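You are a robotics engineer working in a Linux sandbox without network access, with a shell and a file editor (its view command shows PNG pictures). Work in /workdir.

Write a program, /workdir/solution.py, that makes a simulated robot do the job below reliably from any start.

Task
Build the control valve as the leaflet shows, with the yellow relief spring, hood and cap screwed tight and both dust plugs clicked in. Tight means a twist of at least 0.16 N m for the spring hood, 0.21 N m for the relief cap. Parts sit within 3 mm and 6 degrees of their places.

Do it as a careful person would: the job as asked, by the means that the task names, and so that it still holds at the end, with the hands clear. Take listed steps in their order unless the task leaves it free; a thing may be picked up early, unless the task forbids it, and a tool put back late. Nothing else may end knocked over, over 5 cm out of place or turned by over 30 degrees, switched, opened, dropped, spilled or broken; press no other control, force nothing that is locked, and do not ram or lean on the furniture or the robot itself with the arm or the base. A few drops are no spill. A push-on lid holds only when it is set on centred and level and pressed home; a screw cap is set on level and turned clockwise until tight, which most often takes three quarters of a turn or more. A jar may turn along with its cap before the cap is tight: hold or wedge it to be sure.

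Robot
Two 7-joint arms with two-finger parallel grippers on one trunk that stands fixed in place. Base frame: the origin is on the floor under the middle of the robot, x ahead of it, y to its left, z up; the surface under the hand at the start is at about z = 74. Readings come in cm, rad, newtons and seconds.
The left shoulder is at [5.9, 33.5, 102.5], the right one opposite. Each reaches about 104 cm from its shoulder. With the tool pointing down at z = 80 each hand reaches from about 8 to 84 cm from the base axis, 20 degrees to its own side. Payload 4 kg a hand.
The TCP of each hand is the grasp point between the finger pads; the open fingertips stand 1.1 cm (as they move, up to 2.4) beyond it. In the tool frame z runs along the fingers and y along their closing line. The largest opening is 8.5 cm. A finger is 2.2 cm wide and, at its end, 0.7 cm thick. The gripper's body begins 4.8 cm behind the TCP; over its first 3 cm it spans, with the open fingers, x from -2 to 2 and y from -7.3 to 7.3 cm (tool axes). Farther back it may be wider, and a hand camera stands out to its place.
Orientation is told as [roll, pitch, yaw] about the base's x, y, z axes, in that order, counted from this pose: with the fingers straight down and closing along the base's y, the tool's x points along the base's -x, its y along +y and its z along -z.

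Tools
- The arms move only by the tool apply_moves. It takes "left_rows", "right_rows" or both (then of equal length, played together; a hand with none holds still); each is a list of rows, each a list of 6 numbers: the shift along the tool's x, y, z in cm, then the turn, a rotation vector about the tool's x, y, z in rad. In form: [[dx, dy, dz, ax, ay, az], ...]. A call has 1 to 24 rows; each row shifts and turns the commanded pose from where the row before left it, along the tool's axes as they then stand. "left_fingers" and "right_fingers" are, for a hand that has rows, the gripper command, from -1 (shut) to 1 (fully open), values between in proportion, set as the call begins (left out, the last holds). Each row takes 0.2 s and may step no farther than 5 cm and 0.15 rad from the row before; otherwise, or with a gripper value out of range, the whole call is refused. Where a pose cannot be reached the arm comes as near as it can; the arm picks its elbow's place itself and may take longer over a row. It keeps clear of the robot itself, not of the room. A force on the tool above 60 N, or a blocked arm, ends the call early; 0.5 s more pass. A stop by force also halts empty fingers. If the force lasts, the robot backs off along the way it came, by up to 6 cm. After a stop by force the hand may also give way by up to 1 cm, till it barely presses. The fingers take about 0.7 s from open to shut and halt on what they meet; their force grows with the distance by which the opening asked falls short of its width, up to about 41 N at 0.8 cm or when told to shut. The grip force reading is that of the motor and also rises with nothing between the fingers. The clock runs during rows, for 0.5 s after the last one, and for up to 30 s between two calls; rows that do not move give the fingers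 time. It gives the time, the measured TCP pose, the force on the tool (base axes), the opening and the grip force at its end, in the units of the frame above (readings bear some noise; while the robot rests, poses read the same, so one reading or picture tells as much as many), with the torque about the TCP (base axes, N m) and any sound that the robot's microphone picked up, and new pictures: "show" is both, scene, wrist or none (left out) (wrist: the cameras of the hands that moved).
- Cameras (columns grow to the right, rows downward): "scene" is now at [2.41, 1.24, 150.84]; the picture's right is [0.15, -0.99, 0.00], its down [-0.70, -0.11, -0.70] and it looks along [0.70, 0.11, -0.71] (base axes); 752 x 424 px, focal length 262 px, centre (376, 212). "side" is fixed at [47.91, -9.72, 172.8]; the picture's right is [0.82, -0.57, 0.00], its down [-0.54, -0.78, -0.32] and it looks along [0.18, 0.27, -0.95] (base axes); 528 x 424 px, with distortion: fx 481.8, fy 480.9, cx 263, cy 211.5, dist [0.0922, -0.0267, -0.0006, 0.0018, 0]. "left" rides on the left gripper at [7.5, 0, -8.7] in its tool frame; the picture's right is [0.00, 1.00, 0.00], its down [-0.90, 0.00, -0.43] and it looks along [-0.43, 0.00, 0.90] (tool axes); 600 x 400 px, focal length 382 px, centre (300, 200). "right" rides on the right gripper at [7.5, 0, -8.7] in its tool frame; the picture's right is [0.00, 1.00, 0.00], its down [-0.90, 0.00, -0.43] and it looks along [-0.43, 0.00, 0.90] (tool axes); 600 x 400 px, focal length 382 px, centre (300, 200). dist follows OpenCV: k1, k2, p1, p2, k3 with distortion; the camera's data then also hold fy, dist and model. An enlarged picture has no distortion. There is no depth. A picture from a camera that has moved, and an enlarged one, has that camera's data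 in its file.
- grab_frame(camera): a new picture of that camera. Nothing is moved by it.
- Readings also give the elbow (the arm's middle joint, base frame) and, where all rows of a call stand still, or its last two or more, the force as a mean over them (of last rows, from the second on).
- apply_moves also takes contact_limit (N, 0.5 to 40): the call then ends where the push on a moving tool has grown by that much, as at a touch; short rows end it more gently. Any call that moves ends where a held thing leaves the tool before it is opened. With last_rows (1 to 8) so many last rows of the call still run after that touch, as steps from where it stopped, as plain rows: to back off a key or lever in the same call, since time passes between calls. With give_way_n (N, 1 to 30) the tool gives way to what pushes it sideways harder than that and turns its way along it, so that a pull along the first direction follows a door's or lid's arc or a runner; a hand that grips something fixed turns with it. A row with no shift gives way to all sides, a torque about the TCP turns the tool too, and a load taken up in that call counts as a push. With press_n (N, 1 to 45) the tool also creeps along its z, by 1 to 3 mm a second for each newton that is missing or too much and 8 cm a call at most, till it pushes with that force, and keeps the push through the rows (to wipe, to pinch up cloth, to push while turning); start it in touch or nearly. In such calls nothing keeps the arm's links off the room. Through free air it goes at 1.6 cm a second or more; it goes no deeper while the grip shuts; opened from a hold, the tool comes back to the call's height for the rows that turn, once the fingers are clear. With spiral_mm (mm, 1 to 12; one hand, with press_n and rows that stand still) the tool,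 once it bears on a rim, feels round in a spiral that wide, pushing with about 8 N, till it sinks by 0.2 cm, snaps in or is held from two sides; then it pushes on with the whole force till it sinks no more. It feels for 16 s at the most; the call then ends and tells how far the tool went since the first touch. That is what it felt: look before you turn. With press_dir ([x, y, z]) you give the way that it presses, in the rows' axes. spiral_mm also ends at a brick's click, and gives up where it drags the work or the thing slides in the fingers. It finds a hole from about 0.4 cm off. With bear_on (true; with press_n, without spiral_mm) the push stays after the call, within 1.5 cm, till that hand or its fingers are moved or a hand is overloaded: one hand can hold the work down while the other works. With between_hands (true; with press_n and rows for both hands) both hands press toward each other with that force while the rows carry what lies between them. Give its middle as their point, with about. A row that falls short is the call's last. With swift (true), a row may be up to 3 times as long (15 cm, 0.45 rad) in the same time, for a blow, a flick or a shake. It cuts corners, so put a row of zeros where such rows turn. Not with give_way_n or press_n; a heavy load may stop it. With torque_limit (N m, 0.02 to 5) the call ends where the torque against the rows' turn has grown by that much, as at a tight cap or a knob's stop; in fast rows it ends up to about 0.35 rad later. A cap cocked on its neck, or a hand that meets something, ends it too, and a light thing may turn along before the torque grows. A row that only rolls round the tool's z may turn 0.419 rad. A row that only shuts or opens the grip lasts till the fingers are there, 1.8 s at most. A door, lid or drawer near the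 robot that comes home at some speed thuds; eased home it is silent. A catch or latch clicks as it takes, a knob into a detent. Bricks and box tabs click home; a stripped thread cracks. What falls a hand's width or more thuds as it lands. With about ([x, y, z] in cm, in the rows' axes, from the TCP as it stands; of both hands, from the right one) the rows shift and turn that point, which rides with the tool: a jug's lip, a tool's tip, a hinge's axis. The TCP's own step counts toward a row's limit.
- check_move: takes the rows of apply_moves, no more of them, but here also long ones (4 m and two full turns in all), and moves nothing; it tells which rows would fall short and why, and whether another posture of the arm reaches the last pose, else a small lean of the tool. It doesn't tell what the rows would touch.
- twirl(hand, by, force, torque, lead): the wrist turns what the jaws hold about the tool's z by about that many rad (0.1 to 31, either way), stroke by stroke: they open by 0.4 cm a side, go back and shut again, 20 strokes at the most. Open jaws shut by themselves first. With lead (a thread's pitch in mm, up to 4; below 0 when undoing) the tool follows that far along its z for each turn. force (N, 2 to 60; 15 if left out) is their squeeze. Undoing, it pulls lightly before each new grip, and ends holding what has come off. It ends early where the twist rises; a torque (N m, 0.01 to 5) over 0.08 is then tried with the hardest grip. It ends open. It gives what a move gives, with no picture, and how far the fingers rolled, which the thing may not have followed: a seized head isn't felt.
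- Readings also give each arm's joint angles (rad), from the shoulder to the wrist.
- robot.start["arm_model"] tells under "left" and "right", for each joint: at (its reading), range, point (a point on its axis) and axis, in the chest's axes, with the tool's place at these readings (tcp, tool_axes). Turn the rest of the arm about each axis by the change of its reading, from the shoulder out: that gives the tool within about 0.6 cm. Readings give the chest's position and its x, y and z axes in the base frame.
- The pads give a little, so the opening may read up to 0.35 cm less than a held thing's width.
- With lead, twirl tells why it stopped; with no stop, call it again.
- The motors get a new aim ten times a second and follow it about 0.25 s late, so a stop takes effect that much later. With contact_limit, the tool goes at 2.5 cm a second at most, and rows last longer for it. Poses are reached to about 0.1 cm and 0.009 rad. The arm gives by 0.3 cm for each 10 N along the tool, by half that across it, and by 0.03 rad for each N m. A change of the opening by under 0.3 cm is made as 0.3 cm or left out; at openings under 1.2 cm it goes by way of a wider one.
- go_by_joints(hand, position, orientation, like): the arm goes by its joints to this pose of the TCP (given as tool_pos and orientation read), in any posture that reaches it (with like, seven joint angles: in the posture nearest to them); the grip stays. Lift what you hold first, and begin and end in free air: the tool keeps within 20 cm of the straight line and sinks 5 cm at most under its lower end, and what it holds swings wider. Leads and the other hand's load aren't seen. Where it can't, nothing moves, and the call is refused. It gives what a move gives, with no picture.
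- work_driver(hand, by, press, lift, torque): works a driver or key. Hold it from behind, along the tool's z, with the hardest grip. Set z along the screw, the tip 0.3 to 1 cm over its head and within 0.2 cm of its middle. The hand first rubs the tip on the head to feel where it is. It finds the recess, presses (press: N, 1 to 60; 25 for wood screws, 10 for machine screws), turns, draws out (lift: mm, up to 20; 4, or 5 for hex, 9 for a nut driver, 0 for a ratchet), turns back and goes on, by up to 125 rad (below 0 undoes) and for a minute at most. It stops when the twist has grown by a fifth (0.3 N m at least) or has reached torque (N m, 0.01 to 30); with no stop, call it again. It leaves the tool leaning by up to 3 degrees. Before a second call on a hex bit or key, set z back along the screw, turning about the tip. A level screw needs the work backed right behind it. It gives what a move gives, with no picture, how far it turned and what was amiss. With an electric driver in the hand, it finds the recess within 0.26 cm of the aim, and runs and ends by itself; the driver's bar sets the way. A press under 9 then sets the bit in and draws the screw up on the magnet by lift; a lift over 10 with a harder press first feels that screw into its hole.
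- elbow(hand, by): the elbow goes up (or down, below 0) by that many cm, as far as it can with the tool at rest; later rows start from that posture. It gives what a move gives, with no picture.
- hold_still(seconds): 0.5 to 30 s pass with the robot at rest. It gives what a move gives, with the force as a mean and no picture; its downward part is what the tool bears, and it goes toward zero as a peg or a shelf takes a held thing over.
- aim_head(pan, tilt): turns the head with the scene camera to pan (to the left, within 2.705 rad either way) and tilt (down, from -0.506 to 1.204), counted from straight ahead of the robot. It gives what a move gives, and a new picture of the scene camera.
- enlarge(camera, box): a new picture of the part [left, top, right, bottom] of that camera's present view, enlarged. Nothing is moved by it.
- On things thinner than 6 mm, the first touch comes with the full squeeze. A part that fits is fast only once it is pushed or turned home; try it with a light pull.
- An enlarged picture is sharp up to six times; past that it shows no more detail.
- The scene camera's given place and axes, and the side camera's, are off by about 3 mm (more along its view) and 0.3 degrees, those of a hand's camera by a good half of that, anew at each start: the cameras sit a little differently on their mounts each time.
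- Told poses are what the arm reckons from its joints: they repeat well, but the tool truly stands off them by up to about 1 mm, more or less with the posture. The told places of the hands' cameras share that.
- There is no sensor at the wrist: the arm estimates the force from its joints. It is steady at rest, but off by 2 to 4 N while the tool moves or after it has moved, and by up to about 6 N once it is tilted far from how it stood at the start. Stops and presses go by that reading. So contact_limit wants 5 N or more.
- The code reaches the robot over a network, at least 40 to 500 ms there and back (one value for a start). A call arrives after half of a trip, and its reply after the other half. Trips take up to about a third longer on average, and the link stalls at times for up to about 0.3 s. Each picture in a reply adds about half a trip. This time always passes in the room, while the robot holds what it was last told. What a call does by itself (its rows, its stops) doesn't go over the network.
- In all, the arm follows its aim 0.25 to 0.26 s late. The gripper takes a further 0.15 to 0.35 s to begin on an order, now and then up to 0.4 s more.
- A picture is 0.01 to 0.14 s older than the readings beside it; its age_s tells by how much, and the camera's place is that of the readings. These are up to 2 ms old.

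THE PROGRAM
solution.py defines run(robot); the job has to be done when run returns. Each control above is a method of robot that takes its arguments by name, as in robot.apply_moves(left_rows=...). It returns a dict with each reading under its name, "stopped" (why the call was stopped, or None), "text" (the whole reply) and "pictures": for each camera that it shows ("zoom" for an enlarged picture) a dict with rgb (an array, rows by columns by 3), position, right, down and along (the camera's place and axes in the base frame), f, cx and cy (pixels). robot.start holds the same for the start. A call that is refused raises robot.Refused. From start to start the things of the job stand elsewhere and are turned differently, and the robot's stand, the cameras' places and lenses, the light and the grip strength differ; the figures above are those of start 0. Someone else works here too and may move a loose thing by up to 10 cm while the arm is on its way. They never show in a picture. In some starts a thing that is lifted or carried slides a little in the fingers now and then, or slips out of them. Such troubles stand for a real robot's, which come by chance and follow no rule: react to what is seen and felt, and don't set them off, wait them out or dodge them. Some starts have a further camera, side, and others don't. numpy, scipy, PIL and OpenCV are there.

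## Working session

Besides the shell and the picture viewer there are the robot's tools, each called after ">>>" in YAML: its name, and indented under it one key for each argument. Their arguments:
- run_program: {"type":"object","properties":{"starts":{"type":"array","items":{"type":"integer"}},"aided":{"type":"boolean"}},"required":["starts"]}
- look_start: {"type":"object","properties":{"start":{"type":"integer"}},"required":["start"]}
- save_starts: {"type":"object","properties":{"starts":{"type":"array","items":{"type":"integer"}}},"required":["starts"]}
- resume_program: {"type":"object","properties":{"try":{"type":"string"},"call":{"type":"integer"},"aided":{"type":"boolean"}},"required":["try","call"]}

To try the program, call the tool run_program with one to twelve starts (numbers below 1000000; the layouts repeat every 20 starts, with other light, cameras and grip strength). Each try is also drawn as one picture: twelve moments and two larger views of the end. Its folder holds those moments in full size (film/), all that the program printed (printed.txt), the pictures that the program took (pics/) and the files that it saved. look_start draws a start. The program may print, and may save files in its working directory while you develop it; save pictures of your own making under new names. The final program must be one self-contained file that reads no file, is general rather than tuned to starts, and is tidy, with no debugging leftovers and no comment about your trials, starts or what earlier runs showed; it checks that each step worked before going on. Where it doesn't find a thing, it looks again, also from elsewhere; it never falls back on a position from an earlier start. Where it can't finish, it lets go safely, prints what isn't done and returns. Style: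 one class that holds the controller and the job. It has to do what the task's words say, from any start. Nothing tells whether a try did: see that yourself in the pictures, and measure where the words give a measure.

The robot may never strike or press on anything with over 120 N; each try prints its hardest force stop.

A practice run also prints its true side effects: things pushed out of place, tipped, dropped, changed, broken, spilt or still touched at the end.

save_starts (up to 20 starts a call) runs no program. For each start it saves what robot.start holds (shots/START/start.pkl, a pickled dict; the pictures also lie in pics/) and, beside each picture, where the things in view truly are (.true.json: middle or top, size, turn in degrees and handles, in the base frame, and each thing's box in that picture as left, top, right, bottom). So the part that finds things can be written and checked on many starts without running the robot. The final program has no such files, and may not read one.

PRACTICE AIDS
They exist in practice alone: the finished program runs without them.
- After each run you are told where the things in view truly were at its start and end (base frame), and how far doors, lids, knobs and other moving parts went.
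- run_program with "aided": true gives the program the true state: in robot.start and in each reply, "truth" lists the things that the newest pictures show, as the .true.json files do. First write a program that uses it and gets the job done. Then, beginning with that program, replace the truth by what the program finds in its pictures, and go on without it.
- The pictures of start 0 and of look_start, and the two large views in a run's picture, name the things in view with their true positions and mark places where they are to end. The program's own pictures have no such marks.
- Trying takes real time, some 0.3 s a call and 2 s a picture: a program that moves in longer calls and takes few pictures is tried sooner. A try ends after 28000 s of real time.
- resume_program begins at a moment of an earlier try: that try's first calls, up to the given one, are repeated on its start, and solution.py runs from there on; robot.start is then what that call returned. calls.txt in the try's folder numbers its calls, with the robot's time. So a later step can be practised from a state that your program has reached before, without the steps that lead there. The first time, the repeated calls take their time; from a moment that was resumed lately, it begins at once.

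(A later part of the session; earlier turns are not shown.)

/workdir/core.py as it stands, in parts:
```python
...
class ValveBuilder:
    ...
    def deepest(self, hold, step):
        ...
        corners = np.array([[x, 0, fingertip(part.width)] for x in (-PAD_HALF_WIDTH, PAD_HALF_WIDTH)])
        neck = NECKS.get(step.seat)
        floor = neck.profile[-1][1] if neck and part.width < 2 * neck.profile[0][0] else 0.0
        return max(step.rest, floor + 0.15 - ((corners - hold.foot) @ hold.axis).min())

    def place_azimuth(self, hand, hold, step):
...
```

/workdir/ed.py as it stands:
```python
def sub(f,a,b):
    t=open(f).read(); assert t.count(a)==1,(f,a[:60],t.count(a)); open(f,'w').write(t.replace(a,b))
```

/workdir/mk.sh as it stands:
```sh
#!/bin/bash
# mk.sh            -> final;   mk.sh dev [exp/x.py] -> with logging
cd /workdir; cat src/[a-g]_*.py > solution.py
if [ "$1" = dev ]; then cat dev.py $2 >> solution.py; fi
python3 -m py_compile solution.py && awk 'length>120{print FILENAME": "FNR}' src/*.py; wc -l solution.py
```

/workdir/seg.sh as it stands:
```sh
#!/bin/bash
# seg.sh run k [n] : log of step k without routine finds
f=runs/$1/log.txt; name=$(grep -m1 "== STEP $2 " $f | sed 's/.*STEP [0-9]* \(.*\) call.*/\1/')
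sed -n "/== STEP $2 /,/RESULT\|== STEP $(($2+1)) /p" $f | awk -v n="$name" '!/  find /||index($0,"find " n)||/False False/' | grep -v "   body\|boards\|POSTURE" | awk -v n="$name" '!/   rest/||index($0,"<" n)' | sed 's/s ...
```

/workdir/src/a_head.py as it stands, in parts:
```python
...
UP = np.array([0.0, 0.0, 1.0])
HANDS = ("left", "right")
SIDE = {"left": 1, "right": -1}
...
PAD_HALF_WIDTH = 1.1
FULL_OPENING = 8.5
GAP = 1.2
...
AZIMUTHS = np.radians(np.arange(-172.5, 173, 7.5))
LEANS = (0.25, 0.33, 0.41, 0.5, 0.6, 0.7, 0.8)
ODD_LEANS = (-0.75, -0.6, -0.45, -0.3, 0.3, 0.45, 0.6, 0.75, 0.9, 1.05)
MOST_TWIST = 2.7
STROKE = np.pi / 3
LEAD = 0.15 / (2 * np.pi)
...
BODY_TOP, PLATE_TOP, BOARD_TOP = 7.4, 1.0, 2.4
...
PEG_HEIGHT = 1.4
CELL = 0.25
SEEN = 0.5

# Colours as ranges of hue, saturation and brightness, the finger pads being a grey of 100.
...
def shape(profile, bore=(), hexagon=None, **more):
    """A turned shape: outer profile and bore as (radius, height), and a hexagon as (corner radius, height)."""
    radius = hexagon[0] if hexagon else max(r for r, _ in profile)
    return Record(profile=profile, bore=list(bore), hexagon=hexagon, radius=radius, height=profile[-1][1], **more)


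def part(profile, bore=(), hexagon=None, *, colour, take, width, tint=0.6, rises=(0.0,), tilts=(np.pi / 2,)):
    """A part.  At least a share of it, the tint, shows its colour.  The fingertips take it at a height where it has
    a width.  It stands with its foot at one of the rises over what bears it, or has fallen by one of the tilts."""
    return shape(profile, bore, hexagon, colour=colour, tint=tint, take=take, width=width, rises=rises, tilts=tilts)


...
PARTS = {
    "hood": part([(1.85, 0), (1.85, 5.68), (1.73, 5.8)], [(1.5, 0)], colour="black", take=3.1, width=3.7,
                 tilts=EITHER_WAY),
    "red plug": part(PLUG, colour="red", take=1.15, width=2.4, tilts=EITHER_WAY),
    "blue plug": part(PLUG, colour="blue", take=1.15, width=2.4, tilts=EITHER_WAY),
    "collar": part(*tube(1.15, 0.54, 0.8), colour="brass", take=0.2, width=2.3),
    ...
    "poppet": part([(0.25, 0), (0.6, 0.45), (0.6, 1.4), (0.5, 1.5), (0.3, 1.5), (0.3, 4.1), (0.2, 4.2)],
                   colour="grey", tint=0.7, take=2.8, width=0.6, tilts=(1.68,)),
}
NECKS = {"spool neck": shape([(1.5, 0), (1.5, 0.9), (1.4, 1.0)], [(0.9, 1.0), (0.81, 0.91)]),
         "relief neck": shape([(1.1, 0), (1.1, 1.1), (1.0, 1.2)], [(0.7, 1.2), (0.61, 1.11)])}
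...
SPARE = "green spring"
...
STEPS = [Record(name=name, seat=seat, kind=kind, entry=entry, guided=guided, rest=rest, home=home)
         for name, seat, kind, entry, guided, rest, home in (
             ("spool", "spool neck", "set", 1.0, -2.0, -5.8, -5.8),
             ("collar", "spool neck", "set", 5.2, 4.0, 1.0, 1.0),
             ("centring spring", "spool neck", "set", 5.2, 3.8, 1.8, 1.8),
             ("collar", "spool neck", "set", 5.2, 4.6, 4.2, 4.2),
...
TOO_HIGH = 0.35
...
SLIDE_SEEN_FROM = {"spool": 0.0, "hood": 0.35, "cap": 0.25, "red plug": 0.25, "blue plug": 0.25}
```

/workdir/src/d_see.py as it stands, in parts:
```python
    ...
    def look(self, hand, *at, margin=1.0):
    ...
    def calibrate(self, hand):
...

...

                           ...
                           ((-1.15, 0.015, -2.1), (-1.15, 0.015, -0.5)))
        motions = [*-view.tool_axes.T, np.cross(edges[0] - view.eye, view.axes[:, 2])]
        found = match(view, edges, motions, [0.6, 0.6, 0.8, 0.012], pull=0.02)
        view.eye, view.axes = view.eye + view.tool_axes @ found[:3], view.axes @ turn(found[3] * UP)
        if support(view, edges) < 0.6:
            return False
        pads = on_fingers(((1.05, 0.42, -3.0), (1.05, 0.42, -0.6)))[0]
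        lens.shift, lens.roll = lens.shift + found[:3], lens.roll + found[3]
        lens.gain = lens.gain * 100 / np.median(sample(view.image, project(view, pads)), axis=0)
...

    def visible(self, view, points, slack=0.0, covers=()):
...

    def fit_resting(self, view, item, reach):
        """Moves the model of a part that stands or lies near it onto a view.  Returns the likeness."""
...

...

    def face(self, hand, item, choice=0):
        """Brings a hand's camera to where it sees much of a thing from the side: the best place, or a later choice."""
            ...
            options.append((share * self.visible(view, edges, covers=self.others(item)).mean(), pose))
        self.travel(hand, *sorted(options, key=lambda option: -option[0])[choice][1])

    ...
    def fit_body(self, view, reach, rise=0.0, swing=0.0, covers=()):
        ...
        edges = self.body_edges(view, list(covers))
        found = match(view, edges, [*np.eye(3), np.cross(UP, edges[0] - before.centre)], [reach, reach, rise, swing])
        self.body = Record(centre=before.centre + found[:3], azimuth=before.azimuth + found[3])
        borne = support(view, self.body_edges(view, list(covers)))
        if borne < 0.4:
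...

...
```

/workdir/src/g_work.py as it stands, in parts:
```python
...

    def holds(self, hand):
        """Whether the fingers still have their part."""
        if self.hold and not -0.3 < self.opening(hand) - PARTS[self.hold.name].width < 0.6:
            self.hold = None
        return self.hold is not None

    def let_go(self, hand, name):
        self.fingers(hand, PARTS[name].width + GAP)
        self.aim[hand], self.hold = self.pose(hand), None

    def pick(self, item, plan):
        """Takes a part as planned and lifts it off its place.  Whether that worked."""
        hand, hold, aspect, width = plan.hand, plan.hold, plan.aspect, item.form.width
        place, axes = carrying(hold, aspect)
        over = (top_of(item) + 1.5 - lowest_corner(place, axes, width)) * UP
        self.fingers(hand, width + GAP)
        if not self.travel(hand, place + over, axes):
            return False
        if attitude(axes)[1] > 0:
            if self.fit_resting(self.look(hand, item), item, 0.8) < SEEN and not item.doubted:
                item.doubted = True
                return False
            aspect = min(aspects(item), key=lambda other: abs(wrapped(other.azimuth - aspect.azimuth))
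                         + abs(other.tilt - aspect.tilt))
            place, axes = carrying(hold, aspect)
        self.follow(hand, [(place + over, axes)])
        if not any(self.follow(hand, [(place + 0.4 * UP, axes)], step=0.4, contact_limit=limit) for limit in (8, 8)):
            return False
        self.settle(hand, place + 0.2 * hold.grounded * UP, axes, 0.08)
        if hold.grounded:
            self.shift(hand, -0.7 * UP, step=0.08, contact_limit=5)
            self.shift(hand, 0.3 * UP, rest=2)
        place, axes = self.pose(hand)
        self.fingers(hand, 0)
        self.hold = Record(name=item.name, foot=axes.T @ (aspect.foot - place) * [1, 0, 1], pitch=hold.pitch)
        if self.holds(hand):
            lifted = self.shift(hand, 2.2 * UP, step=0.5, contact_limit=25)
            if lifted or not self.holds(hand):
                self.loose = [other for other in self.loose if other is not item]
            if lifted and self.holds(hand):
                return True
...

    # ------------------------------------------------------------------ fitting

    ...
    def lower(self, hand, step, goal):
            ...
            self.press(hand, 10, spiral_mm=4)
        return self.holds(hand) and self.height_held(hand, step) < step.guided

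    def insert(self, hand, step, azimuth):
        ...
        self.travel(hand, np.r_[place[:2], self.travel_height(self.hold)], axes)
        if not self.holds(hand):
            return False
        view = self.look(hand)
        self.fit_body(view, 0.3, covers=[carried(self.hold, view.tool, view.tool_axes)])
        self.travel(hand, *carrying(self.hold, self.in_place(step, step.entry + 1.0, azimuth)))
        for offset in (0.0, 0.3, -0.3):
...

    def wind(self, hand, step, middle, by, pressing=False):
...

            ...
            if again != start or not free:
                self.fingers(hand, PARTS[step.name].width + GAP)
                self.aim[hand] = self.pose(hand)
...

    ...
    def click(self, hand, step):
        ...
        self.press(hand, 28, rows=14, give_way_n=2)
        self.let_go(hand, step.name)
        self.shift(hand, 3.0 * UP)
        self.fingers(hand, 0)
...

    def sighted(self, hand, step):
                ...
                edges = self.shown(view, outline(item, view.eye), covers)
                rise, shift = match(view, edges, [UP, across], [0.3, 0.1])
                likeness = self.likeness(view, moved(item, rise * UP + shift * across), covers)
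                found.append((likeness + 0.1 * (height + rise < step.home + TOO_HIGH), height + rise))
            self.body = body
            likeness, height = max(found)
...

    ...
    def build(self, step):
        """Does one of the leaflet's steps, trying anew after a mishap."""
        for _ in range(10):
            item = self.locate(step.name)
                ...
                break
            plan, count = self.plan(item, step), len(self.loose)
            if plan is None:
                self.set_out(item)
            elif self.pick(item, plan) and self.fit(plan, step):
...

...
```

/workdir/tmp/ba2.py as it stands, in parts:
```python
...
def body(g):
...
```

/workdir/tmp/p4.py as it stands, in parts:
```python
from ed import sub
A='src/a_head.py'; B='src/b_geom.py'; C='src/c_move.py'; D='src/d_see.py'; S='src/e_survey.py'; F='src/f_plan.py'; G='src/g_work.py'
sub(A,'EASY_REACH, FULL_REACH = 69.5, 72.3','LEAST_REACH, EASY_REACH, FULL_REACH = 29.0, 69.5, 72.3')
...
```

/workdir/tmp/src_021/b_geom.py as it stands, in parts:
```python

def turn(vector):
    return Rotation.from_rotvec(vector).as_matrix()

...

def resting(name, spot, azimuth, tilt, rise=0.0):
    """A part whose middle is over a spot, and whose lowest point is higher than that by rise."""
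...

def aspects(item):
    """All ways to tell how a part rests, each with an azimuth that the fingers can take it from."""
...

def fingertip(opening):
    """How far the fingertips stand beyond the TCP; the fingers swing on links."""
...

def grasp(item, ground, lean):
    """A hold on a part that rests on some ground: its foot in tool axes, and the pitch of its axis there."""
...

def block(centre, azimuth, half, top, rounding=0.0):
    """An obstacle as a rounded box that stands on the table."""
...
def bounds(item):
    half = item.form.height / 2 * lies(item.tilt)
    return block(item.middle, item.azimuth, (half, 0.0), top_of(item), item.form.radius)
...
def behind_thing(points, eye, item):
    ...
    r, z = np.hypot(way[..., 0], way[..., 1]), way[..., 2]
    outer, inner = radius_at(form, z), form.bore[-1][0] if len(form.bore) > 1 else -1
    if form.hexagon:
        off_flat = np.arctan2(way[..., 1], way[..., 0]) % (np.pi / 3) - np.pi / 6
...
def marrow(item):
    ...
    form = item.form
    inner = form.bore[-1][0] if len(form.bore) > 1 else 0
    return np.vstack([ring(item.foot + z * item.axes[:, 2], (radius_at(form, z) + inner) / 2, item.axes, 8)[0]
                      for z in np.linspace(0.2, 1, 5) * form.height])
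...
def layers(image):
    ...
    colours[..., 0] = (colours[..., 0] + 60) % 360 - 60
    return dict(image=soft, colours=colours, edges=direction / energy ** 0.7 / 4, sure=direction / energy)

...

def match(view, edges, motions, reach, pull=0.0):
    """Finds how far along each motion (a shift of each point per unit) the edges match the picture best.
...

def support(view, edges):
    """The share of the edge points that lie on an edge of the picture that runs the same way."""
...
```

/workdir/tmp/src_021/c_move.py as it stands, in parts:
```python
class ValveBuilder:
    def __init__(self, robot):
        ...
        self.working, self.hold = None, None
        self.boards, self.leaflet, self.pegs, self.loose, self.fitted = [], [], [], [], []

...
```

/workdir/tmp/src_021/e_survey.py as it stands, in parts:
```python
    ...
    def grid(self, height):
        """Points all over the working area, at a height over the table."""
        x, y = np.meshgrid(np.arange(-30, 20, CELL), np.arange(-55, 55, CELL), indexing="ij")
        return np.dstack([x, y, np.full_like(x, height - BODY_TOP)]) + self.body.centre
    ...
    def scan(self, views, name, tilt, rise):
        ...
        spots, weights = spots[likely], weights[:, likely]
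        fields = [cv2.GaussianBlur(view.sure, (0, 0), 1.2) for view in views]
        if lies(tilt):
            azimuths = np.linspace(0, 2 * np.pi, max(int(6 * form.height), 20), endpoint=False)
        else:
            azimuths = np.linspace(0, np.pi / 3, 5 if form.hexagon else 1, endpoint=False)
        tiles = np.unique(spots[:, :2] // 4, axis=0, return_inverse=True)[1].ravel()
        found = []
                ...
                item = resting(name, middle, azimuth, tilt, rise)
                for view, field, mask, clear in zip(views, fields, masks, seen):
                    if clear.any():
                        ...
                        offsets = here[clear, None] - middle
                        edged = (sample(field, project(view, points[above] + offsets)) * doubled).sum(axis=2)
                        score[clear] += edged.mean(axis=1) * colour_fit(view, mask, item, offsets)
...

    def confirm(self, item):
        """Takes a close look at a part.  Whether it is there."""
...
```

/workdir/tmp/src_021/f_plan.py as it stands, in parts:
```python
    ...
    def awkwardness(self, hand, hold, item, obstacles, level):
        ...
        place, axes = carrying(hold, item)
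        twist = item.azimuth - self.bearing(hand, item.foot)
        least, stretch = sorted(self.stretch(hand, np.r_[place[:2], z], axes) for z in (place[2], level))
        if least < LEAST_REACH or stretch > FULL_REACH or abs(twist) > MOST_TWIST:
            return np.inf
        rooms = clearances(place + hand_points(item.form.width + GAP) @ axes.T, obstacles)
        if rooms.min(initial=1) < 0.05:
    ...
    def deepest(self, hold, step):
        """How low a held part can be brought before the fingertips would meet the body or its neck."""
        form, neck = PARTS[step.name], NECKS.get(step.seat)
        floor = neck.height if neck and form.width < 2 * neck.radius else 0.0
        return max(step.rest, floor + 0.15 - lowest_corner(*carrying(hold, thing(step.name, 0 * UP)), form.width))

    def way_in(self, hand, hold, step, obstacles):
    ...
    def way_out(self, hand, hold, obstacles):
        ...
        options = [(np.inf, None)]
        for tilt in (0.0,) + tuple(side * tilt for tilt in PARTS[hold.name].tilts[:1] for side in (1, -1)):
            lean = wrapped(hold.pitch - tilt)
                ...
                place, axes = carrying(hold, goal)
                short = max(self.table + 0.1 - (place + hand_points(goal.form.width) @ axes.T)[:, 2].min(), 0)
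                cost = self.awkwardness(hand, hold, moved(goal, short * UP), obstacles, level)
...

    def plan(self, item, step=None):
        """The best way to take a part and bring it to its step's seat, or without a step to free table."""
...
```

```bash
cd /workdir && for f in runs/025_*/log.txt; do grep -H "held.* spool" $f | awk '$5<0.75' | cut -c1-190 | head -4; done; for k in 12 13 14 15 16 17 18 19; do grep -q "RESULT spool False" runs/025_start$k/log.txt && { echo $k; W=170 ./seg.sh 025_start$k 0 14; }; done; grep -h DROP runs/025_*/log.txt | cut -c1-90 | awk '{$1="";$2="";print}' | sort | head -50
```

```text
runs/025_start13/log.txt:[254]    held v57 spool 0.56 [-1.9,-0.0,0.03] 9.92 model E[-1.1,-0.01,-1.55] t12 fit E[-0.15,-0.01,-1.49] t12
runs/025_start13/log.txt:[530]    held v121 spool 0.66 [0.09,0.0,-0.51] -1.73 model E[-0.09,0.09,-0.02] t90 fit E[-0.18,0.08,0.32] t90
runs/025_start17/log.txt:[380]    held v95 spool 0.70 [-0.05,0.0,-0.13] 0.26 model E[-0.12,-0.03,-0.03] t90 fit E[-0.06,-0.03,0.12] t90
19
[120] == STEP 0 spool call 73 cpu 14
[124] rest v29 <spool [68.22,33.43,74.55] a0 t0> 0.92 [0.01,-0.02,0.0] E[-0.02,0.07,-0.05] t0
[124] pick <spool [68.22,33.43,74.55] a0 t0> left cost 0.01 pitch 0.33 from <spool [68.22,33.43,74.55] a0 t0> to <spool [71.03,13.17,75.65] a-15 t0>
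[128] rest v31 <spool [68.25,33.43,74.55] a0 t0> 0.96 [0.03,0.0,0.0] E[-0.05,0.07,-0.05] t0
[136] picked True 0.99 [-0.22,0.7,-0.35,1.5,0.38,0.66,-0.28]
[142] ! heard: thud
[146] DROP spool 0.84 (((63.90 27.50 74.80) 90))
[156] sighted v34 spool None q 0.34 E[-11.03,11.61,-6.35] t90
[156] SURVEY spool
[250] rest v54 <spool [59.05,25.08,74.85] a26 t90> 0.78 [-0.34,0.37,0.0] E[-0.09,0.0,-0.05] t90
[250] find spool <spool [59.05,25.08,74.85] a26 t90> E[-0.09,0.0,-0.05] t90 ((0.16 0.16) (0.19 0.19) (0.21 0.18)) 81s
[255] rest v56 <spool [59.06,25.09,74.85] a26 t90> 0.77 [0.01,0.01,0.0] E[-0.11,-0.01,-0.05] t90
[255] pick <collar [61.52,31.37,76.45] a0 t0> left cost 10.32 pitch 0.25 from <collar [61.52,31.37,76.45] a-15 t0> to <collar [50.03,2.99,74.05] a-38 t0>
[269] picked True 2.28 [-0.28,0.75,-0.44,1.7,0.47,0.55,-0.13]
  blue plug -0.37 (((56.60 -21.00 77.60) 90))
  blue plug 0.01 (((71.50 -25.50 77.60) 90))
  blue plug 0.06 (((75.20 -40.30 74.90) 180))
  blue plug 0.78 (((47.50 -61.00 74.60) 87))
  cap -0.44 (((72.80 -18.90 77.90) 90))
  centring spring -0.14 (((70.70 33.50 77.60) 0))
  centring spring -0.36 (((74.90 43.20 77.60) 0))
  centring spring 0.41 (((73.20 31.40 74.80) 90))
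  centring spring 0.48 (((62.60 40.20 77.60) 0))
  centring spring 0.75 (((87.90 20.60 74.80) 90))
  collar -0.39 (((64.40 27.20 81.10) 0))
  collar -0.47 (((64.30 27.10 79.60) 0))
  collar 0.39 (((72.20 11.70 81.80) 0))
  collar 0.56 (((67.00 41.20 76.80) 0))
  collar 0.60 (((70.20 23.60 81.80) 0))
  collar 0.70 (((71.80 22.60 81.80) 180))
  collar 0.76 (((70.70 11.20 81.80) 180))
  collar 0.81 (((51.50 1.10 75.20) 90))
  hood 0.02 (((69.60 36.80 79.30) 0))
  hood 0.64 (((101.60 84.40 58.10) 62))
  hood 0.65 (((86.40 22.30 75.80) 89))
  poppet -0.00 (((82.20 -9.60 74.50) 96))
  poppet -0.08 (((60.00 5.10 74.50) 96))
  poppet -0.08 (((72.70 -25.40 74.50) 96))
  poppet 0.46 (((63.30 4.30 74.50) 96))
  red plug -0.32 (((53.70 29.80 75.20) 90))
  red plug 0.12 (((49.90 -20.40 74.90) 180))
  red plug 0.71 (((71.40 40.30 77.30) 0))
  red plug 0.72 (((46.80 26.00 74.90) 180))
  spool -0.12 (((75.50 28.90 74.80) 90))
  spool -0.24 (((65.00 35.20 80.00) 0))
  spool -0.39 (((61.20 30.60 77.20) 90))
  spool -0.39 (((79.30 28.70 80.00) 0))
  spool 0.02 (((71.90 31.20 81.90) 0))
  spool 0.19 (((71.20 22.70 79.50) 0))
  spool 0.30 (((62.10 18.50 74.80) 90))
  spool 0.84 (((63.90 27.50 74.80) 90))
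  washer -0.19 (((59.30 -11.90 77.50) 13))
  washer -0.35 (((75.90 -18.40 77.30) 5))
  washer 0.38 (((60.90 11.60 74.10) 180))
  yellow spring -0.31 (((64.60 -23.70 77.90) 0))
  yellow spring -0.42 (((74.30 -31.20 77.90) 0))
  yellow spring 0.25 (((69.10 -5.20 77.90) 0))
```

```bash
cd /workdir && W=190 ./seg.sh 025_start13 0 22; grep -l "RESULT washer False" runs/025_*/log.txt; W=190 ./seg.sh 025_start12 7 16
```

```text
[99] == STEP 0 spool call 56 cpu 13
[104] rest v26 <spool [79.24,28.78,74.41] a0 t0> 0.88 [-0.0,-0.02,0.0] E[0.06,-0.07,0.09] t0
[104] pick <spool [79.24,28.78,74.41] a0 t0> left cost 0.01 pitch 0.33 from <spool [79.24,28.78,74.41] a0 t0> to <spool [70.89,8.27,75.51] a-22 t0>
[110] rest v28 <spool [79.27,28.76,74.41] a0 t0> 0.97 [0.03,-0.01,0.0] E[0.03,-0.06,0.09] t0
[119] picked True 1.00 [-0.04,0.94,-0.26,1.0,0.31,0.91,-0.24]
[125] DROP spool -0.39 (((79.30 28.70 80.00) 0))
[136] sighted v31 spool None q 0.33 E[0.47,22.09,-1.01] t0
[136] SURVEY spool
[223] rest v50 <spool [79.26,28.76,74.41] a0 t0> 0.89 [0.62,-0.08,0.0] E[0.04,-0.06,0.09] t0
[223] find spool <spool [79.26,28.76,74.41] a0 t0> E[0.04,-0.06,0.09] t0 ((0.32 0.20) (0.34 0.27) (0.18 0.17)) 73s
[233] rest v53 <spool [79.25,28.77,74.41] a0 t0> 0.86 [-0.01,0.01,0.0] E[0.06,-0.06,0.09] t0
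[233] pick <spool [79.25,28.77,74.41] a0 t0> left cost 0.01 pitch 0.33 from <spool [79.25,28.77,74.41] a0 t0> to <spool [70.89,8.27,75.51] a-22 t0>
[239] rest v55 <spool [79.28,28.74,74.41] a0 t0> 0.97 [0.04,-0.03,0.0] E[0.02,-0.04,0.09] t0
[248] picked True 0.96 [0.06,0.92,-0.02,1.0,0.05,0.89,-0.1]
[254] held v57 spool 0.56 [-1.9,-0.0,0.03] 9.92 model E[-1.1,-0.01,-1.55] t12 fit E[-0.15,-0.01,-1.49] t12
[260] ! row 6 (left): CONTACT
[262] ! row 5 (left): CONTACT
[275] press 10 [-0.9,-0.04,-7.92] tip 1.84
[275] lowered spool True [-1.54,-0.14,-6.78] [-0.5,-1.6,1.0]
[286] sighted v60 spool None q 0.31 E[-8.9,-4.83,-6.21] t90
[286] SURVEY spool
[369] rest v79 <spool [71.95,0.78,79.41] a0 t0> 0.00 [0.0,0.0,0.0] E[-6.98,10.52,-10.11] t90
runs/025_start15/log.txt
runs/025_start19/log.txt
[1230] == STEP 7 washer call 744 cpu 223
[1233] rest v253 <washer [75.7,-18.26,77.37] a0 t0> 0.88 [-0.02,0.13,0.0] E[0.19,-0.08,-0.22] t0
[1233] pick <washer [75.7,-18.26,77.37] a0 t0> right cost 10.62 pitch 0.25 from <washer [75.7,-18.26,77.37] a38 t0> to <washer [70.94,1.82,82.02] a53 t0>
[1240] rest v255 <washer [75.89,-18.13,77.37] a0 t0> 0.99 [0.19,0.13,0.0] E[-0.09,-0.14,-0.22] t0
[1248] picked True 3.01 [0.15,1.02,-0.02,0.97,-0.13,0.93,0.56]
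[1254] DROP washer -0.35 (((75.90 -18.40 77.30) 5))
[1264] sighted v258 washer None q 0.00 E[-5.32,-20.13,-4.42] t5
[1264] SURVEY washer
[1313] find washer <washer [75.69,-18.25,77.37] a0 t0> E[0.21,-0.15,-0.22] t5 ((0.68 0.29) (0.56 0.41)) 1s
[1324] rest v278 <washer [75.7,-18.44,77.37] a0 t0> 0.97 [0.02,-0.19,0.0] E[0.2,-0.0,-0.22] t5
[1324] pick <washer [75.7,-18.44,77.37] a0 t0> right cost 10.77 pitch 0.33 from <washer [75.7,-18.44,77.37] a53 t0> to <washer [70.94,1.82,82.02] a45 t0>
[1332] rest v280 <washer [75.7,-18.44,77.37] a0 t0> 0.50 [0.0,0.0,0.0] E[0.15,-0.13,-0.22] t5
[1340] picked False 4.23 [0.15,1.02,0.12,1.04,-0.44,0.9,1.06]
[1344] rest v281 <washer [76.16,-18.22,77.37] a0 t0> 0.97 [0.46,0.22,0.0] E[0.14,-0.01,-0.22] t1
[1344] pick <washer [76.16,-18.22,77.37] a0 t0> right cost 11.60 pitch 0.25 from <washer [76.16,-18.22,77.37] a38 t0> to <washer [70.94,1.82,82.02] a53 t0>
[1350] rest v283 <washer [76.36,-18.09,77.37] a0 t0> 0.88 [0.2,0.12,0.0] E[-0.12,-0.04,-0.22] t1
```

```bash
cd /workdir && cp -r src tmp/src_025 && cat > tmp/e1.py <<'EOF'
from ed import sub
A,B,C,D,E,F,G=[f'src/{n}.py' for n in('a_head','b_geom','c_move','d_see','e_survey','f_plan','g_work')]
# ---- head
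sub(A,'''    return Record(profile=profile, bore=list(bore), hexagon=hexagon, radius=radius, height=profile[-1][1], **more)
''','''    return Record(profile=profile, bore=list(bore), hexagon=hexagon, radius=radius, height=profile[-1][1],
                  hollow=bore[-1][0] if len(bore) > 1 else 0.0, **more)
''')
sub(A,'''    return shape(profile, bore, hexagon, colour=colour, tint=tint, take=take, width=width, rises=rises, tilts=tilts)
''','''    stances = [(0.0, rise) for rise in rises] + [(tilt, 0.0) for tilt in tilts]
    return shape(profile, bore, hexagon, colour=colour, tint=tint, take=take, width=width, tilts=tilts, stances=stances)
''')
sub(A,'SEEN = 0.5\n','''
# How well a model has to match: in the survey to be worth a look or to need none, and in a close look.
FAINT, PLAIN = 0.08, 0.45
SEEN, SURE = 0.5, 0.72
''')
sub(A,'MOST_TWIST = 2.7\n','GRIPS = ("usual", "ends", 0.2, 0.5, 0.8)\nMOST_TWIST = 2.7\n')
sub(A,'colour="grey", tint=0.7, take=2.8','colour="grey", tint=0.45, take=2.8')
# ---- geom
sub(B,'''def resting(name,''','''def displaced(item, shift, spin):
    """A part shifted, and turned about its middle."""
    axes = turn(spin) @ item.axes
    x, y, _ = axes[:, 2] if abs(axes[2, 2]) < 0.9999 else axes[:, 0]
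    foot = item.middle + shift - item.form.height / 2 * axes[:, 2]
    return altered(thing(item.name, foot, np.arctan2(y, x), np.arccos(axes[2, 2].clip(-1, 1))), axes=axes)


def resting(name,''')
sub(B,'''def turn(vector):''','''def altered(record, **values):
    return Record(**{**vars(record), **values})


def best_first(scored):
    return sorted(scored, key=lambda pair: -pair[0])


def turn(vector):''')
t=open(B).read()
a=t.index('def aspects(item):'); b=t.index('def fingertip(')
t=t[:a]+'''def turns(form, tilt, step):
    """Azimuths, at most a step apart, for all the ways that a tilted part can look."""
    period = np.pi * (1 if form.hollow else 2) if lies(tilt) else STROKE if form.hexagon else step
    return np.linspace(0, period, int(np.ceil(period / step)), endpoint=False)


def aspects(item):
    """All ways to tell how a part rests, each with an azimuth that the fingers can take it from."""
    if abs(np.sin(item.tilt)) < 0.25:
        tilt = np.pi * (item.axes[2, 2] < 0)
        corners = wrapped(np.arctan2(item.axes[1, 0], item.axes[0, 0]) + STROKE * np.arange(6))
        return [thing(item.name, item.middle - item.form.height / 2 * np.cos(tilt) * UP, azimuth, tilt)
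                for azimuth in (corners if item.form.hexagon else AZIMUTHS)]
    ends = [(item.foot, item.tilt)] + [(2 * item.middle - item.foot, item.tilt - np.pi)] * bool(item.form.hollow)
    return [thing(item.name, foot, wrapped(item.azimuth + about), wrapped(tilt * np.cos(about)))
            for foot, tilt in ends for about in (0, np.pi)]


'''+t[b:]
a=t.index('def grasp(item'); b=t.index('def block(')
t=t[:a]+'''def grasp(item, ground, lean, grip):
    """A hold on a part that rests on some ground: its foot in tool axes, and the pitch of its axis there.

    Besides the usual grip, a lying part can be taken by its ends, or at a share of its length.
    """
    form, axis, skew = item.form, item.axes[:, 2], np.pi / 2 * (grip == "ends")
    axes, ahead = leaning(item.azimuth - skew, lean), np.sign(lean) * heading(item.azimuth - skew)
    if skew:
        corner = item.middle - form.radius * (UP + ahead / 4)
    elif lies(item.tilt):
        along = min(max(form.take, 1.7), form.height - 0.2) if grip == "usual" else grip * form.height
        corner = item.foot + along * axis - 0.6 * UP
    else:
        corner = item.foot + (form.take if axis[2] > 0 else min(form.height - 0.2, 2.5)) * axis
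        overlap = item.middle[2] + form.height / 2 - max(corner[2], ground + 0.1)
        corner -= np.clip(0.35 * overlap / abs(np.tan(lean)), 0.2, 0.6) * ahead
    corner[2] = max(corner[2], ground + 0.1)
    foot = axes.T @ (item.foot - corner) - [np.sign(lean) * PAD_HALF_WIDTH, 0, 0]
    heights = np.linspace(0, form.height, 50)
    x, _, z = (foot + heights[:, None] * (axis @ axes)).T
    widest = 2 * radius_at(form, heights[(abs(x) < PAD_HALF_WIDTH) & (z < 0)]).max(initial=0).round(1)
    width = form.height if skew else form.width if grip == "usual" or form.hexagon else widest
    return Record(name=item.name, foot=foot + [0, 0, fingertip(width)], pitch=item.tilt + lean, skew=skew,
                  width=width, grounded=corner[2] < ground + 0.15)


def carrying(hold, item):
    """The tool's pose at which a held part stands or lies as given."""
    axes = leaning(item.azimuth - hold.skew, wrapped(hold.pitch - item.tilt))
    return item.foot - axes @ hold.foot, axes


def carried(hold, place, axes):
    """A held part as it is at a pose of the tool."""
    azimuth, lean = attitude(axes)
    return thing(hold.name, place + axes @ hold.foot, azimuth + hold.skew, hold.pitch - lean)


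'''+t[b:]
a=t.index('def match(view'); b=t.index('def support(')
t=t[:a]+'''def match(sights, shifts, spins, pivot, pull=0.0):
    """The shift, and the spin about a pivot, that lay edges best on their views; sights are pairs of these.

    Both are mixed from the greatest ones given.  The search is a swarm of guesses that narrows as the pictures
    sharpen; pull favours small motions.
    """
    motions = np.array([np.r_[shift, 0, 0, 0] for shift in shifts] + [np.r_[0, 0, 0, spin] for spin in spins])
    tracks, across = [], []
    for view, (points, tangents) in sights:
        if len(points) >= 12:
            pixels, normals, doubled = crossings(view, points, tangents)
            ways = motions[:, None, :3] + np.cross(motions[:, None, 3:], points - pivot)
            flow = (project(view, points + 1e-3 * ways) - pixels) * 1e3
            tracks.append((view.edges, pixels, doubled, flow))
            across.append((flow * normals).sum(axis=2))
    if not tracks:
        return np.zeros((2, 3))
    across = np.hstack(across)
    spreads, ways = np.linalg.eigh(across @ across.T / across.shape[1])
    spreads = np.sqrt(np.maximum(spreads, 1e-9))
    blur = 1.0
    while np.prod(np.maximum(2 * spreads / blur, 1)) > 1500:
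        blur *= 1.3
    random = np.random.default_rng(0)
    guesses = np.vstack([np.zeros(len(motions)), random.uniform(-1, 1, (3000, len(motions)))])
    while True:
        scores = np.zeros(len(guesses))
        for edges, pixels, doubled, flow in tracks:
            field = cv2.GaussianBlur(edges, (0, 0), blur) if blur > 0.6 else edges
            scores += np.tensordot(sample(field, pixels + np.tensordot(guesses, flow, 1)), doubled)
        scores -= pull * scores.max() * (guesses ** 2).sum(axis=1)
        best = guesses[np.argsort(-scores)[:60 if blur > 1 else 8]]
        if blur < 0.1:
            return (best[0] @ motions).reshape(2, 3)
        scatter = random.normal(size=(600, len(motions))) * np.minimum(blur / spreads, 0.4) @ ways.T
        guesses = np.vstack([best, np.clip(best[np.arange(600) % len(best)] + scatter, -1, 1)])
        blur *= 0.6


'''+t[b:]
open(B,'w').write(t)
sub(B,"half = item.form.height / 2 * lies(item.tilt)","half = item.form.height / 2 * abs(np.sin(item.tilt))")
sub(B,"    outer, inner = radius_at(form, z), form.bore[-1][0] if len(form.bore) > 1 else -1\n","    outer, inner = radius_at(form, z), form.hollow or -1\n")
sub(B,'''    inner = form.bore[-1][0] if len(form.bore) > 1 else 0
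    return np.vstack([ring(item.foot + z * item.axes[:, 2], (radius_at(form, z) + inner) / 2, item.axes, 8)[0]''','''    return np.vstack([ring(item.foot + z * item.axes[:, 2], (radius_at(form, z) + form.hollow) / 2, item.axes, 8)[0]''')
sub(B,"return dict(image=soft, colours=colours, edges=direction / energy ** 0.7 / 4, sure=direction / energy)","return dict(image=soft, colours=colours.astype(np.float16), edges=direction / energy ** 0.7,\n                sure=direction / energy)")
# ---- see
sub(D,'''        motions = [*-view.tool_axes.T, np.cross(edges[0] - view.eye, view.axes[:, 2])]
        found = match(view, edges, motions, [0.6, 0.6, 0.8, 0.012], pull=0.02)
        view.eye, view.axes = view.eye + view.tool_axes @ found[:3], view.axes @ turn(found[3] * UP)
''','''        along = view.axes[:, 2]
        shift, spin = match([(view, edges)], (view.tool_axes * [0.6, 0.6, 0.8]).T, [0.012 * along], view.eye, 0.02)
        view.eye, view.axes = view.eye - shift, turn(-spin) @ view.axes
''')
sub(D,"lens.shift, lens.roll = lens.shift + found[:3], lens.roll + found[3]","lens.shift, lens.roll = lens.shift - shift @ view.tool_axes, lens.roll - spin @ along")
t=open(D).read()
a=t.index('    def fit_resting('); b=t.index('    def face(')
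t=t[:a]+'''    def fit_resting(self, views, item, covers, reach, free=False):
        """Lays the model of a part on views of it; if free, it may also rise and tilt.  Returns (likeness, part)."""
        spins = np.eye(3) if free else np.outer(lies(item.tilt) or bool(item.form.hexagon), UP)
        for far, swing in [(reach, 0.3)] * (1 + free) + [(0.15, 0.06)]:
            sights = [(view, self.shown(view, outline(item, view.eye), covers)) for view in views]
            item = displaced(item, *match(sights, far * np.eye(3)[:2 + free], swing * spins, item.middle))
        on_paper = np.mean([sample(coloured(view, "paper"), project(view, halo(item, view.eye))).mean()
                            for view in views])
        return np.mean([self.likeness(view, item, covers) for view in views]) * min(1.7 * (1 - on_paper), 1), item

    def refit(self, view, item, reach):
        """Corrects the place of a loose part if a view bears it out.  Returns the likeness."""
        likeness, found = self.fit_resting([view], item, self.others(item), reach)
        if likeness > SEEN:
            vars(item).update(vars(found), doubted=item.doubted)
        return likeness

    def fit_held(self, view, hold, reach):
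        """How a part sits in the fingers as a view shows it: (likeness, hold)."""
        axes, pivot = view.tool_axes, np.array([0.0, 0.0, 1.5])
        for far in [reach] * (1 + (reach > 1)) + [0.18]:
            edges = self.shown(view, outline(carried(hold, view.tool, axes), view.eye), [])
            shift, spin = match([(view, edges)], (axes * [far, min(far / 6, 0.1), far]).T,
                                [min(far / 4, 0.25) * axes[:, 1]], view.tool + axes @ pivot, 0.1) @ axes
            hold = altered(hold, foot=pivot + turn(spin) @ (hold.foot - pivot) + shift, pitch=hold.pitch - spin[1])
        return self.likeness(view, carried(hold, view.tool, axes), []), altered(hold, foot=hold.foot * [1, 0, 1])

'''+t[b:]
open(D,'w').write(t)
sub(D,"self.travel(hand, *sorted(options, key=lambda option: -option[0])[choice][1])","self.travel(hand, *best_first(options)[choice][1])")
sub(D,'''        found = match(view, edges, [*np.eye(3), np.cross(UP, edges[0] - before.centre)], [reach, reach, rise, swing])
        self.body = Record(centre=before.centre + found[:3], azimuth=before.azimuth + found[3])
''','''        shift, spin = match([(view, edges)], np.diag([reach, reach, rise]), [swing * UP], before.centre)
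        self.body = Record(centre=before.centre + shift, azimuth=before.azimuth + spin[2])
''')
# ---- survey
sub(E,"np.arange(-30, 20, CELL), np.arange(-55, 55, CELL)","np.arange(-36, 26, CELL), np.arange(-72, 72, CELL)")
sub(E,'''        fields = [cv2.GaussianBlur(view.sure, (0, 0), 1.2) for view in views]
        if lies(tilt):
            azimuths = np.linspace(0, 2 * np.pi, max(int(6 * form.height), 20), endpoint=False)
        else:
            azimuths = np.linspace(0, np.pi / 3, 5 if form.hexagon else 1, endpoint=False)
''','''        azimuths = turns(form, tilt, min(1 / form.height, 0.25))
''')
sub(E,"for view, field, mask, clear in zip(views, fields, masks, seen):","for view, mask, clear in zip(views, masks, seen):")
sub(E,"edged = (sample(field, project(","edged = (sample(view.sure, project(")
t=open(E).read()
a=t.index('    def confirm(')
t=t[:a]+'''    def examine(self, item):
        """Looks at a place from three sides and tries a part there in all its poses.  Returns (likeness, part)."""
        hand, form, covers, views = self.nearer_hand(item), item.form, self.others(item), []
        for choice in range(3):
            self.face(hand, item, choice)
            views.append(self.look(hand, item, margin=2.5))
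        spot, reach = self.on_ground(item.middle[None])[0], max(1.2, form.height / 4)
        guesses = [resting(item.name, spot, item.azimuth + azimuth, tilt, rise)
                   for tilt, rise in form.stances for azimuth in turns(form, tilt, 0.55)]
        found = best_first(self.fit_resting(views, guess, covers, reach) for guess in guesses)
        if found[0][0] < SURE:
            cocked = [displaced(item, 0, 0.5 * heading(azimuth)) for azimuth in STROKE * np.arange(6)]
            for guess in [item] + [guess for _, guess in found[:2]] + cocked * (not lies(item.tilt)):
                likeness, guess = self.fit_resting(views, guess, covers, 1.0, free=True)
                found.append((likeness - 0.1, guess))
        return best_first(found)[0]

    def confirm(self, item):
        """Corrects the place of a loose part by a close look, or by several if in doubt.  Whether it is there."""
        if not item.doubted:
            hand = self.nearer_hand(item)
            self.face(hand, item)
            if self.refit(self.look(hand, item), item, 0.8) > SURE:
                return True
        likeness, found = self.examine(item)
        vars(item).update(vars(found), doubted=item.doubted)
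        return likeness > SEEN

    def recognise(self, name, candidates, known):
        """The true part among the likeliest places for it, or None; once parts are known, new places are examined."""
        examined = []
        for score, item in best_first(candidates):
            if score < FAINT or len(examined) == 5 or any(likeness > SURE for likeness, _ in examined):
                break
            for old in known:
                if old.name == name and np.linalg.norm(old.middle - item.middle) < 0.6:
                    return old
            if score > PLAIN and not known:
                return item
            if all(np.linalg.norm(other.middle - item.middle) > 1.5 for _, other in examined):
                examined.append(self.examine(item))
        return next((item for likeness, item in best_first(examined) if likeness > SEEN), None)

    def find(self, views, name, known, fallen=False):
        """Adds a part to the loose ones if it is found.  A fallen one may rest in any way, or hang on its seat."""
        stances, step = PARTS[name].stances, STEPS[len(self.fitted)]
        candidates = [(2 * FAINT, self.in_place(step, step.guided))] * (fallen and step.name == name)
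        for some in [stances] if fallen else [stances[:1], stances[1:]]:
            candidates += [(score * (1.0 if stance == stances[0] else 0.8), item)
                           for stance in some for score, item in self.scan(views, name, *stance)]
            item = self.recognise(name, candidates, known)
            if item:
                self.loose.append(item)
                return True
            candidates = []
        return False

    def overview(self, hand, x, y, height):
        """A view from above, cut down to what a survey needs."""
        view = self.look_down(hand, x, y, height)
        return altered(view, image=None, edges=None, sure=cv2.GaussianBlur(view.sure, (0, 0), 1.2))

    def survey(self, fallen=None):
        """Finds the boards, the leaflet and all loose parts, of which one may have fallen."""
        wanted = sorted([step.name for step in STEPS[len(self.fitted):]] + [SPARE], key=list(PARTS).index)
        if fallen:
            wanted.remove(fallen)
        x, y, _ = self.body.centre
        views, known = [], []
        for across, along, height in (((8, 24, 40), (-20, -8, 4), 32), ((0, 17, 34, 51), (-24, -13, -2), 36)):
            for hand in sorted(HANDS, key=lambda other: other != self.working):
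                self.fingers(hand, 0)
                views += [self.overview(hand, x + dx, y + SIDE[hand] * dy, height)
                          for row, dy in enumerate(across) for dx in along[::1 - row % 2 * 2]]
            known, self.loose = self.loose + known, []
            self.find_boards(views)
            self.find_leaflet(views)
            found = [self.find(views, name, known) for name in wanted]
            if (not fallen or self.find(views, fallen, known, True)) and all(found):
                break
        self.pegs = self.pegs or [post(item.foot, item.form.hollow, self.table + BOARD_TOP + PEG_HEIGHT)
                                  for item in self.loose if item.name.endswith(("spring", "washer"))]

    def neighbours_stand(self, view, item):
        """Whether the parts round one are still where they were, as far as a view shows them."""
        near = [other for other in self.loose if 0 < np.linalg.norm(other.middle - item.middle) < 14]
        return all(self.refit(view, other, 0.3) > SEEN / 2 for other in near
                   if self.visible(view, marrow(other), 0.5, self.others(other)).mean() > 0.7)

    def forget(self, item):
        self.loose = [other for other in self.loose if other is not item]

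    def locate(self, name):
        """A loose part of some name, made sure of by a fresh look; None if it can't be found."""
        for attempt in range(4):
            if attempt:
                self.survey(name)
            item = min((item for item in self.loose if item.name == name), key=lambda item: item.tilt, default=None)
            if item and not self.confirm(item):
                self.forget(item)
            elif item and (attempt or self.neighbours_stand(self.look(self.working), item)):
                return item
        return None
'''
open(E,'w').write(t)
# ---- plan
sub(F,'''        twist = item.azimuth - self.bearing(hand, item.foot)
''','''        twist = attitude(axes)[0] - self.bearing(hand, item.foot)
''')
sub(F,"or abs(twist) > MOST_TWIST:","or abs(twist) > MOST_TWIST or hold.width + GAP > FULL_OPENING:")
sub(F,"hand_points(item.form.width + GAP)","hand_points(hold.width + GAP)")
sub(F,'''        form, neck = PARTS[step.name], NECKS.get(step.seat)
        floor = neck.height if neck and form.width < 2 * neck.radius else 0.0
        return max(step.rest, floor + 0.15 - lowest_corner(*carrying(hold, thing(step.name, 0 * UP)), form.width))
''','''        neck = NECKS.get(step.seat)
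        floor = neck.height if neck and hold.width < 2 * neck.radius else 0.0
        return max(step.rest, floor + 0.15 - lowest_corner(*carrying(hold, thing(step.name, 0 * UP)), hold.width))
''')
sub(F,'''        for tilt in (0.0,) + tuple(side * tilt for tilt in PARTS[hold.name].tilts[:1] for side in (1, -1)):''','''        for tilt in [0.0] * (not hold.skew) + [side * tilt for tilt in PARTS[hold.name].tilts[:1] for side in (1, -1)]:''')
sub(F,"hand_points(goal.form.width)","hand_points(hold.width)")
t=open(F).read()
a=t.index('    def plan(')
t=t[:a]+'''    def takes(self, hand, item, lean, grip, obstacles):
        """For either end of a part, the best way to take it with a lean and a grip, as (cost, aspect, hold)."""
        ground, best = self.on_ground(item.middle[None])[0, 2], {}
        for aspect in aspects(item):
            hold = grasp(aspect, ground, lean, grip)
            place, axes = carrying(hold, aspect)
            cost = self.awkwardness(hand, hold, aspect, obstacles, self.travel_height(hold))
            cost += 30 * sum(np.linalg.norm(place - tried) < 1.5 and np.linalg.norm(turn_between(axes, way)) < 0.3
                             for tried, way in self.missed)
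            if hold.width and cost < best.get(round(aspect.tilt, 1), (np.inf,))[0]:
                best[round(aspect.tilt, 1)] = cost, aspect, hold
        return best.values()

    def plan(self, item, step=None):
        """The best way to take a part and bring it to its step's seat, or without a step to free table."""
        best = Record(cost=np.inf)
        for grip in GRIPS if lies(item.tilt) else GRIPS[:1]:
            for hand in HANDS if best.cost > 25 else ():
                obstacles = self.obstacles(hand, item)
                for lean in LEANS if step else ODD_LEANS + LEANS[:3]:
                    for cost, aspect, hold in self.takes(hand, item, lean, grip, obstacles):
                        more, goal = (self.way_in(hand, hold, step, obstacles) if step
                                      else self.way_out(hand, hold, obstacles))
                        cost += more + (0 if step else 3 * (lean - 0.3) ** 2) + 3 * (grip != "usual")
                        if cost < best.cost:
                            best = Record(cost=cost, hand=hand, hold=hold, aspect=aspect, goal=goal)
        return best if best.cost < np.inf else None
'''
open(F,'w').write(t)
sub(C,"self.boards, self.leaflet, self.pegs, self.loose, self.fitted = [], [], [], [], []","self.boards, self.leaflet, self.pegs, self.loose, self.fitted, self.missed = [], [], [], [], [], []")
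# ---- work
t=open(G).read()
a=t.index('    def holds('); b=t.index('    # ------------------------------------------------------------------ fitting')
t=t[:a]+'''    def holds(self, hand):
        """Whether the fingers still have their part."""
        if self.hold and not -0.3 < self.opening(hand) - self.hold.width < 0.6:
            self.hold = None
        return self.hold is not None

    def let_go(self, hand):
        self.fingers(hand, self.opening(hand) + GAP)
        self.aim[hand], self.hold = self.pose(hand), None

    def approach(self, item, plan):
        """Brings the open fingers round a part, after a last look.  The part as they have it, or None."""
        hand, hold, aspect = plan.hand, plan.hold, plan.aspect
        place, axes = carrying(hold, aspect)
        over = (top_of(item) + 1.5 - lowest_corner(place, axes, hold.width)) * UP
        self.fingers(hand, hold.width + GAP)
        if not self.travel(hand, place + over, axes):
            return None
        if attitude(axes)[1] > 0:
            if self.refit(self.look(hand, item), item, 0.8) < SEEN and not item.doubted:
                return None
            aspect = min(aspects(item), key=lambda other: abs(wrapped(other.azimuth - aspect.azimuth))
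                         + abs(other.tilt - aspect.tilt))
            place, axes = carrying(hold, aspect)
        self.follow(hand, [(place + over, axes)])
        if not any(self.follow(hand, [(place + 0.4 * UP, axes)], step=0.4, contact_limit=limit) for limit in (8, 8)):
            return None
        self.settle(hand, place + 0.2 * hold.grounded * UP, axes, 0.08)
        if hold.grounded:
            self.feel_ground(hand, hold)
        return aspect

    def feel_ground(self, hand, hold):
        self.shift(hand, -0.7 * UP, step=0.08, contact_limit=5)
        self.shift(hand, 0.3 * UP, rest=2)

    def pick(self, item, plan):
        """Takes a part as planned and lifts it off its place.  Whether that worked."""
        hand, aspect = plan.hand, self.approach(item, plan)
        item.doubted = True
        if aspect:
            place, axes = self.pose(hand)
            self.fingers(hand, 0)
            x, _, z = axes.T @ (aspect.foot - place)
            self.hold = altered(plan.hold, foot=np.array([x, plan.hold.foot[1], z]))
            if self.holds(hand) and self.shift(hand, 2.2 * UP, step=0.5, contact_limit=25) and self.holds(hand):
                self.forget(item)
                return True
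            self.let_go(hand)
        self.missed.append(carrying(plan.hold, plan.aspect))
        return False

    def check_hold(self, hand):
        """Looks whether the held part has slid in the fingers.  Whether it is still there."""
        if self.holds(hand) and self.hold.name in SLIDE_SEEN_FROM and not self.hold.skew:
            before = carried(self.hold, *self.pose(hand))
            view = self.look(hand, before)
            likeness, hold = self.fit_held(view, self.hold, 0.6)
            if likeness < SURE:
                farther, slipped = self.fit_held(view, self.hold, 1.8)
                likeness, hold = best_first([(likeness, hold), (farther - 0.1, slipped)])[0]
            slid = np.linalg.norm(carried(hold, *self.pose(hand)).foot - before.foot)
            if likeness > SEEN and slid > SLIDE_SEEN_FROM[hold.name]:
                self.hold = hold
        return self.holds(hand)

    def set_down(self, hand):
        """Puts the held part on free table."""
        goal = self.way_out(hand, self.hold, self.obstacles(hand))[1]
        if goal:
            self.travel(hand, *carrying(self.hold, moved(goal, 2.5 * UP)))
            if self.check_hold(hand):
                place, axes = carrying(self.hold, goal)
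                self.follow(hand, [(place + 1.2 * UP, axes)])
                self.follow(hand, [(place - 0.6 * UP, axes)], step=0.1, contact_limit=5)
                self.loose.append(altered(goal, doubted=True))
        self.let_go(hand)

    def set_out(self, item):
        """Brings a part to free table, where it is easy to take; if it is hemmed in, a neighbour instead."""
        for other in sorted(self.loose, key=lambda other: np.linalg.norm(other.middle - item.middle)):
            near = np.linalg.norm(other.middle - item.middle) < 7 + item.form.height / 2
            plan = near and other.name != SPARE and self.plan(other)
            if plan:
                if self.pick(other, plan):
                    self.set_down(plan.hand)
                return

'''+t[b:]
open(G,'w').write(t)
sub(G,'''        return self.holds(hand) and self.height_held(hand, step) < step.guided
''','''        if not self.holds(hand):
            return False
        off = carried(self.hold, *self.pose(hand)).foot - self.seat(step.seat)
        return off[2] < step.guided and np.hypot(*off[:2]) < 0.9
''')
sub(G,"self.fingers(hand, PARTS[step.name].width + GAP)","self.fingers(hand, self.hold.width + GAP)")
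sub(G,'''        self.let_go(hand, step.name)
        self.shift(hand, 3.0 * UP)''','''        self.let_go(hand)
        self.shift(hand, 3.0 * UP)''')
sub(G,"            self.let_go(hand, step.name)\n","            self.let_go(hand)\n")
sub(G,'''                rise, shift = match(view, edges, [UP, across], [0.3, 0.1])
                likeness = self.likeness(view, moved(item, rise * UP + shift * across), covers)
                found.append((likeness + 0.1 * (height + rise < step.home + TOO_HIGH), height + rise))
''','''                shift = match([(view, edges)], [0.3 * UP, 0.1 * across], [], item.middle)[0]
                likeness = self.likeness(view, moved(item, shift), covers)
                found.append((likeness + 0.1 * (height + shift[2] < step.home + TOO_HIGH), height + shift[2]))
''')
sub(G,"for _ in range(10):","for _ in range(12):")
sub(G,"plan, count = self.plan(item, step), len(self.loose)","plan, count = item.tilt < 0.1 and self.plan(item, step), len(self.loose)")
sub(G,"            if plan is None:\n                self.set_out(item)","            if not plan:\n                self.set_out(item)")
EOF
PYTHONPATH=. python3 tmp/e1.py && ./mk.sh
```

```text
1430 solution.py
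```

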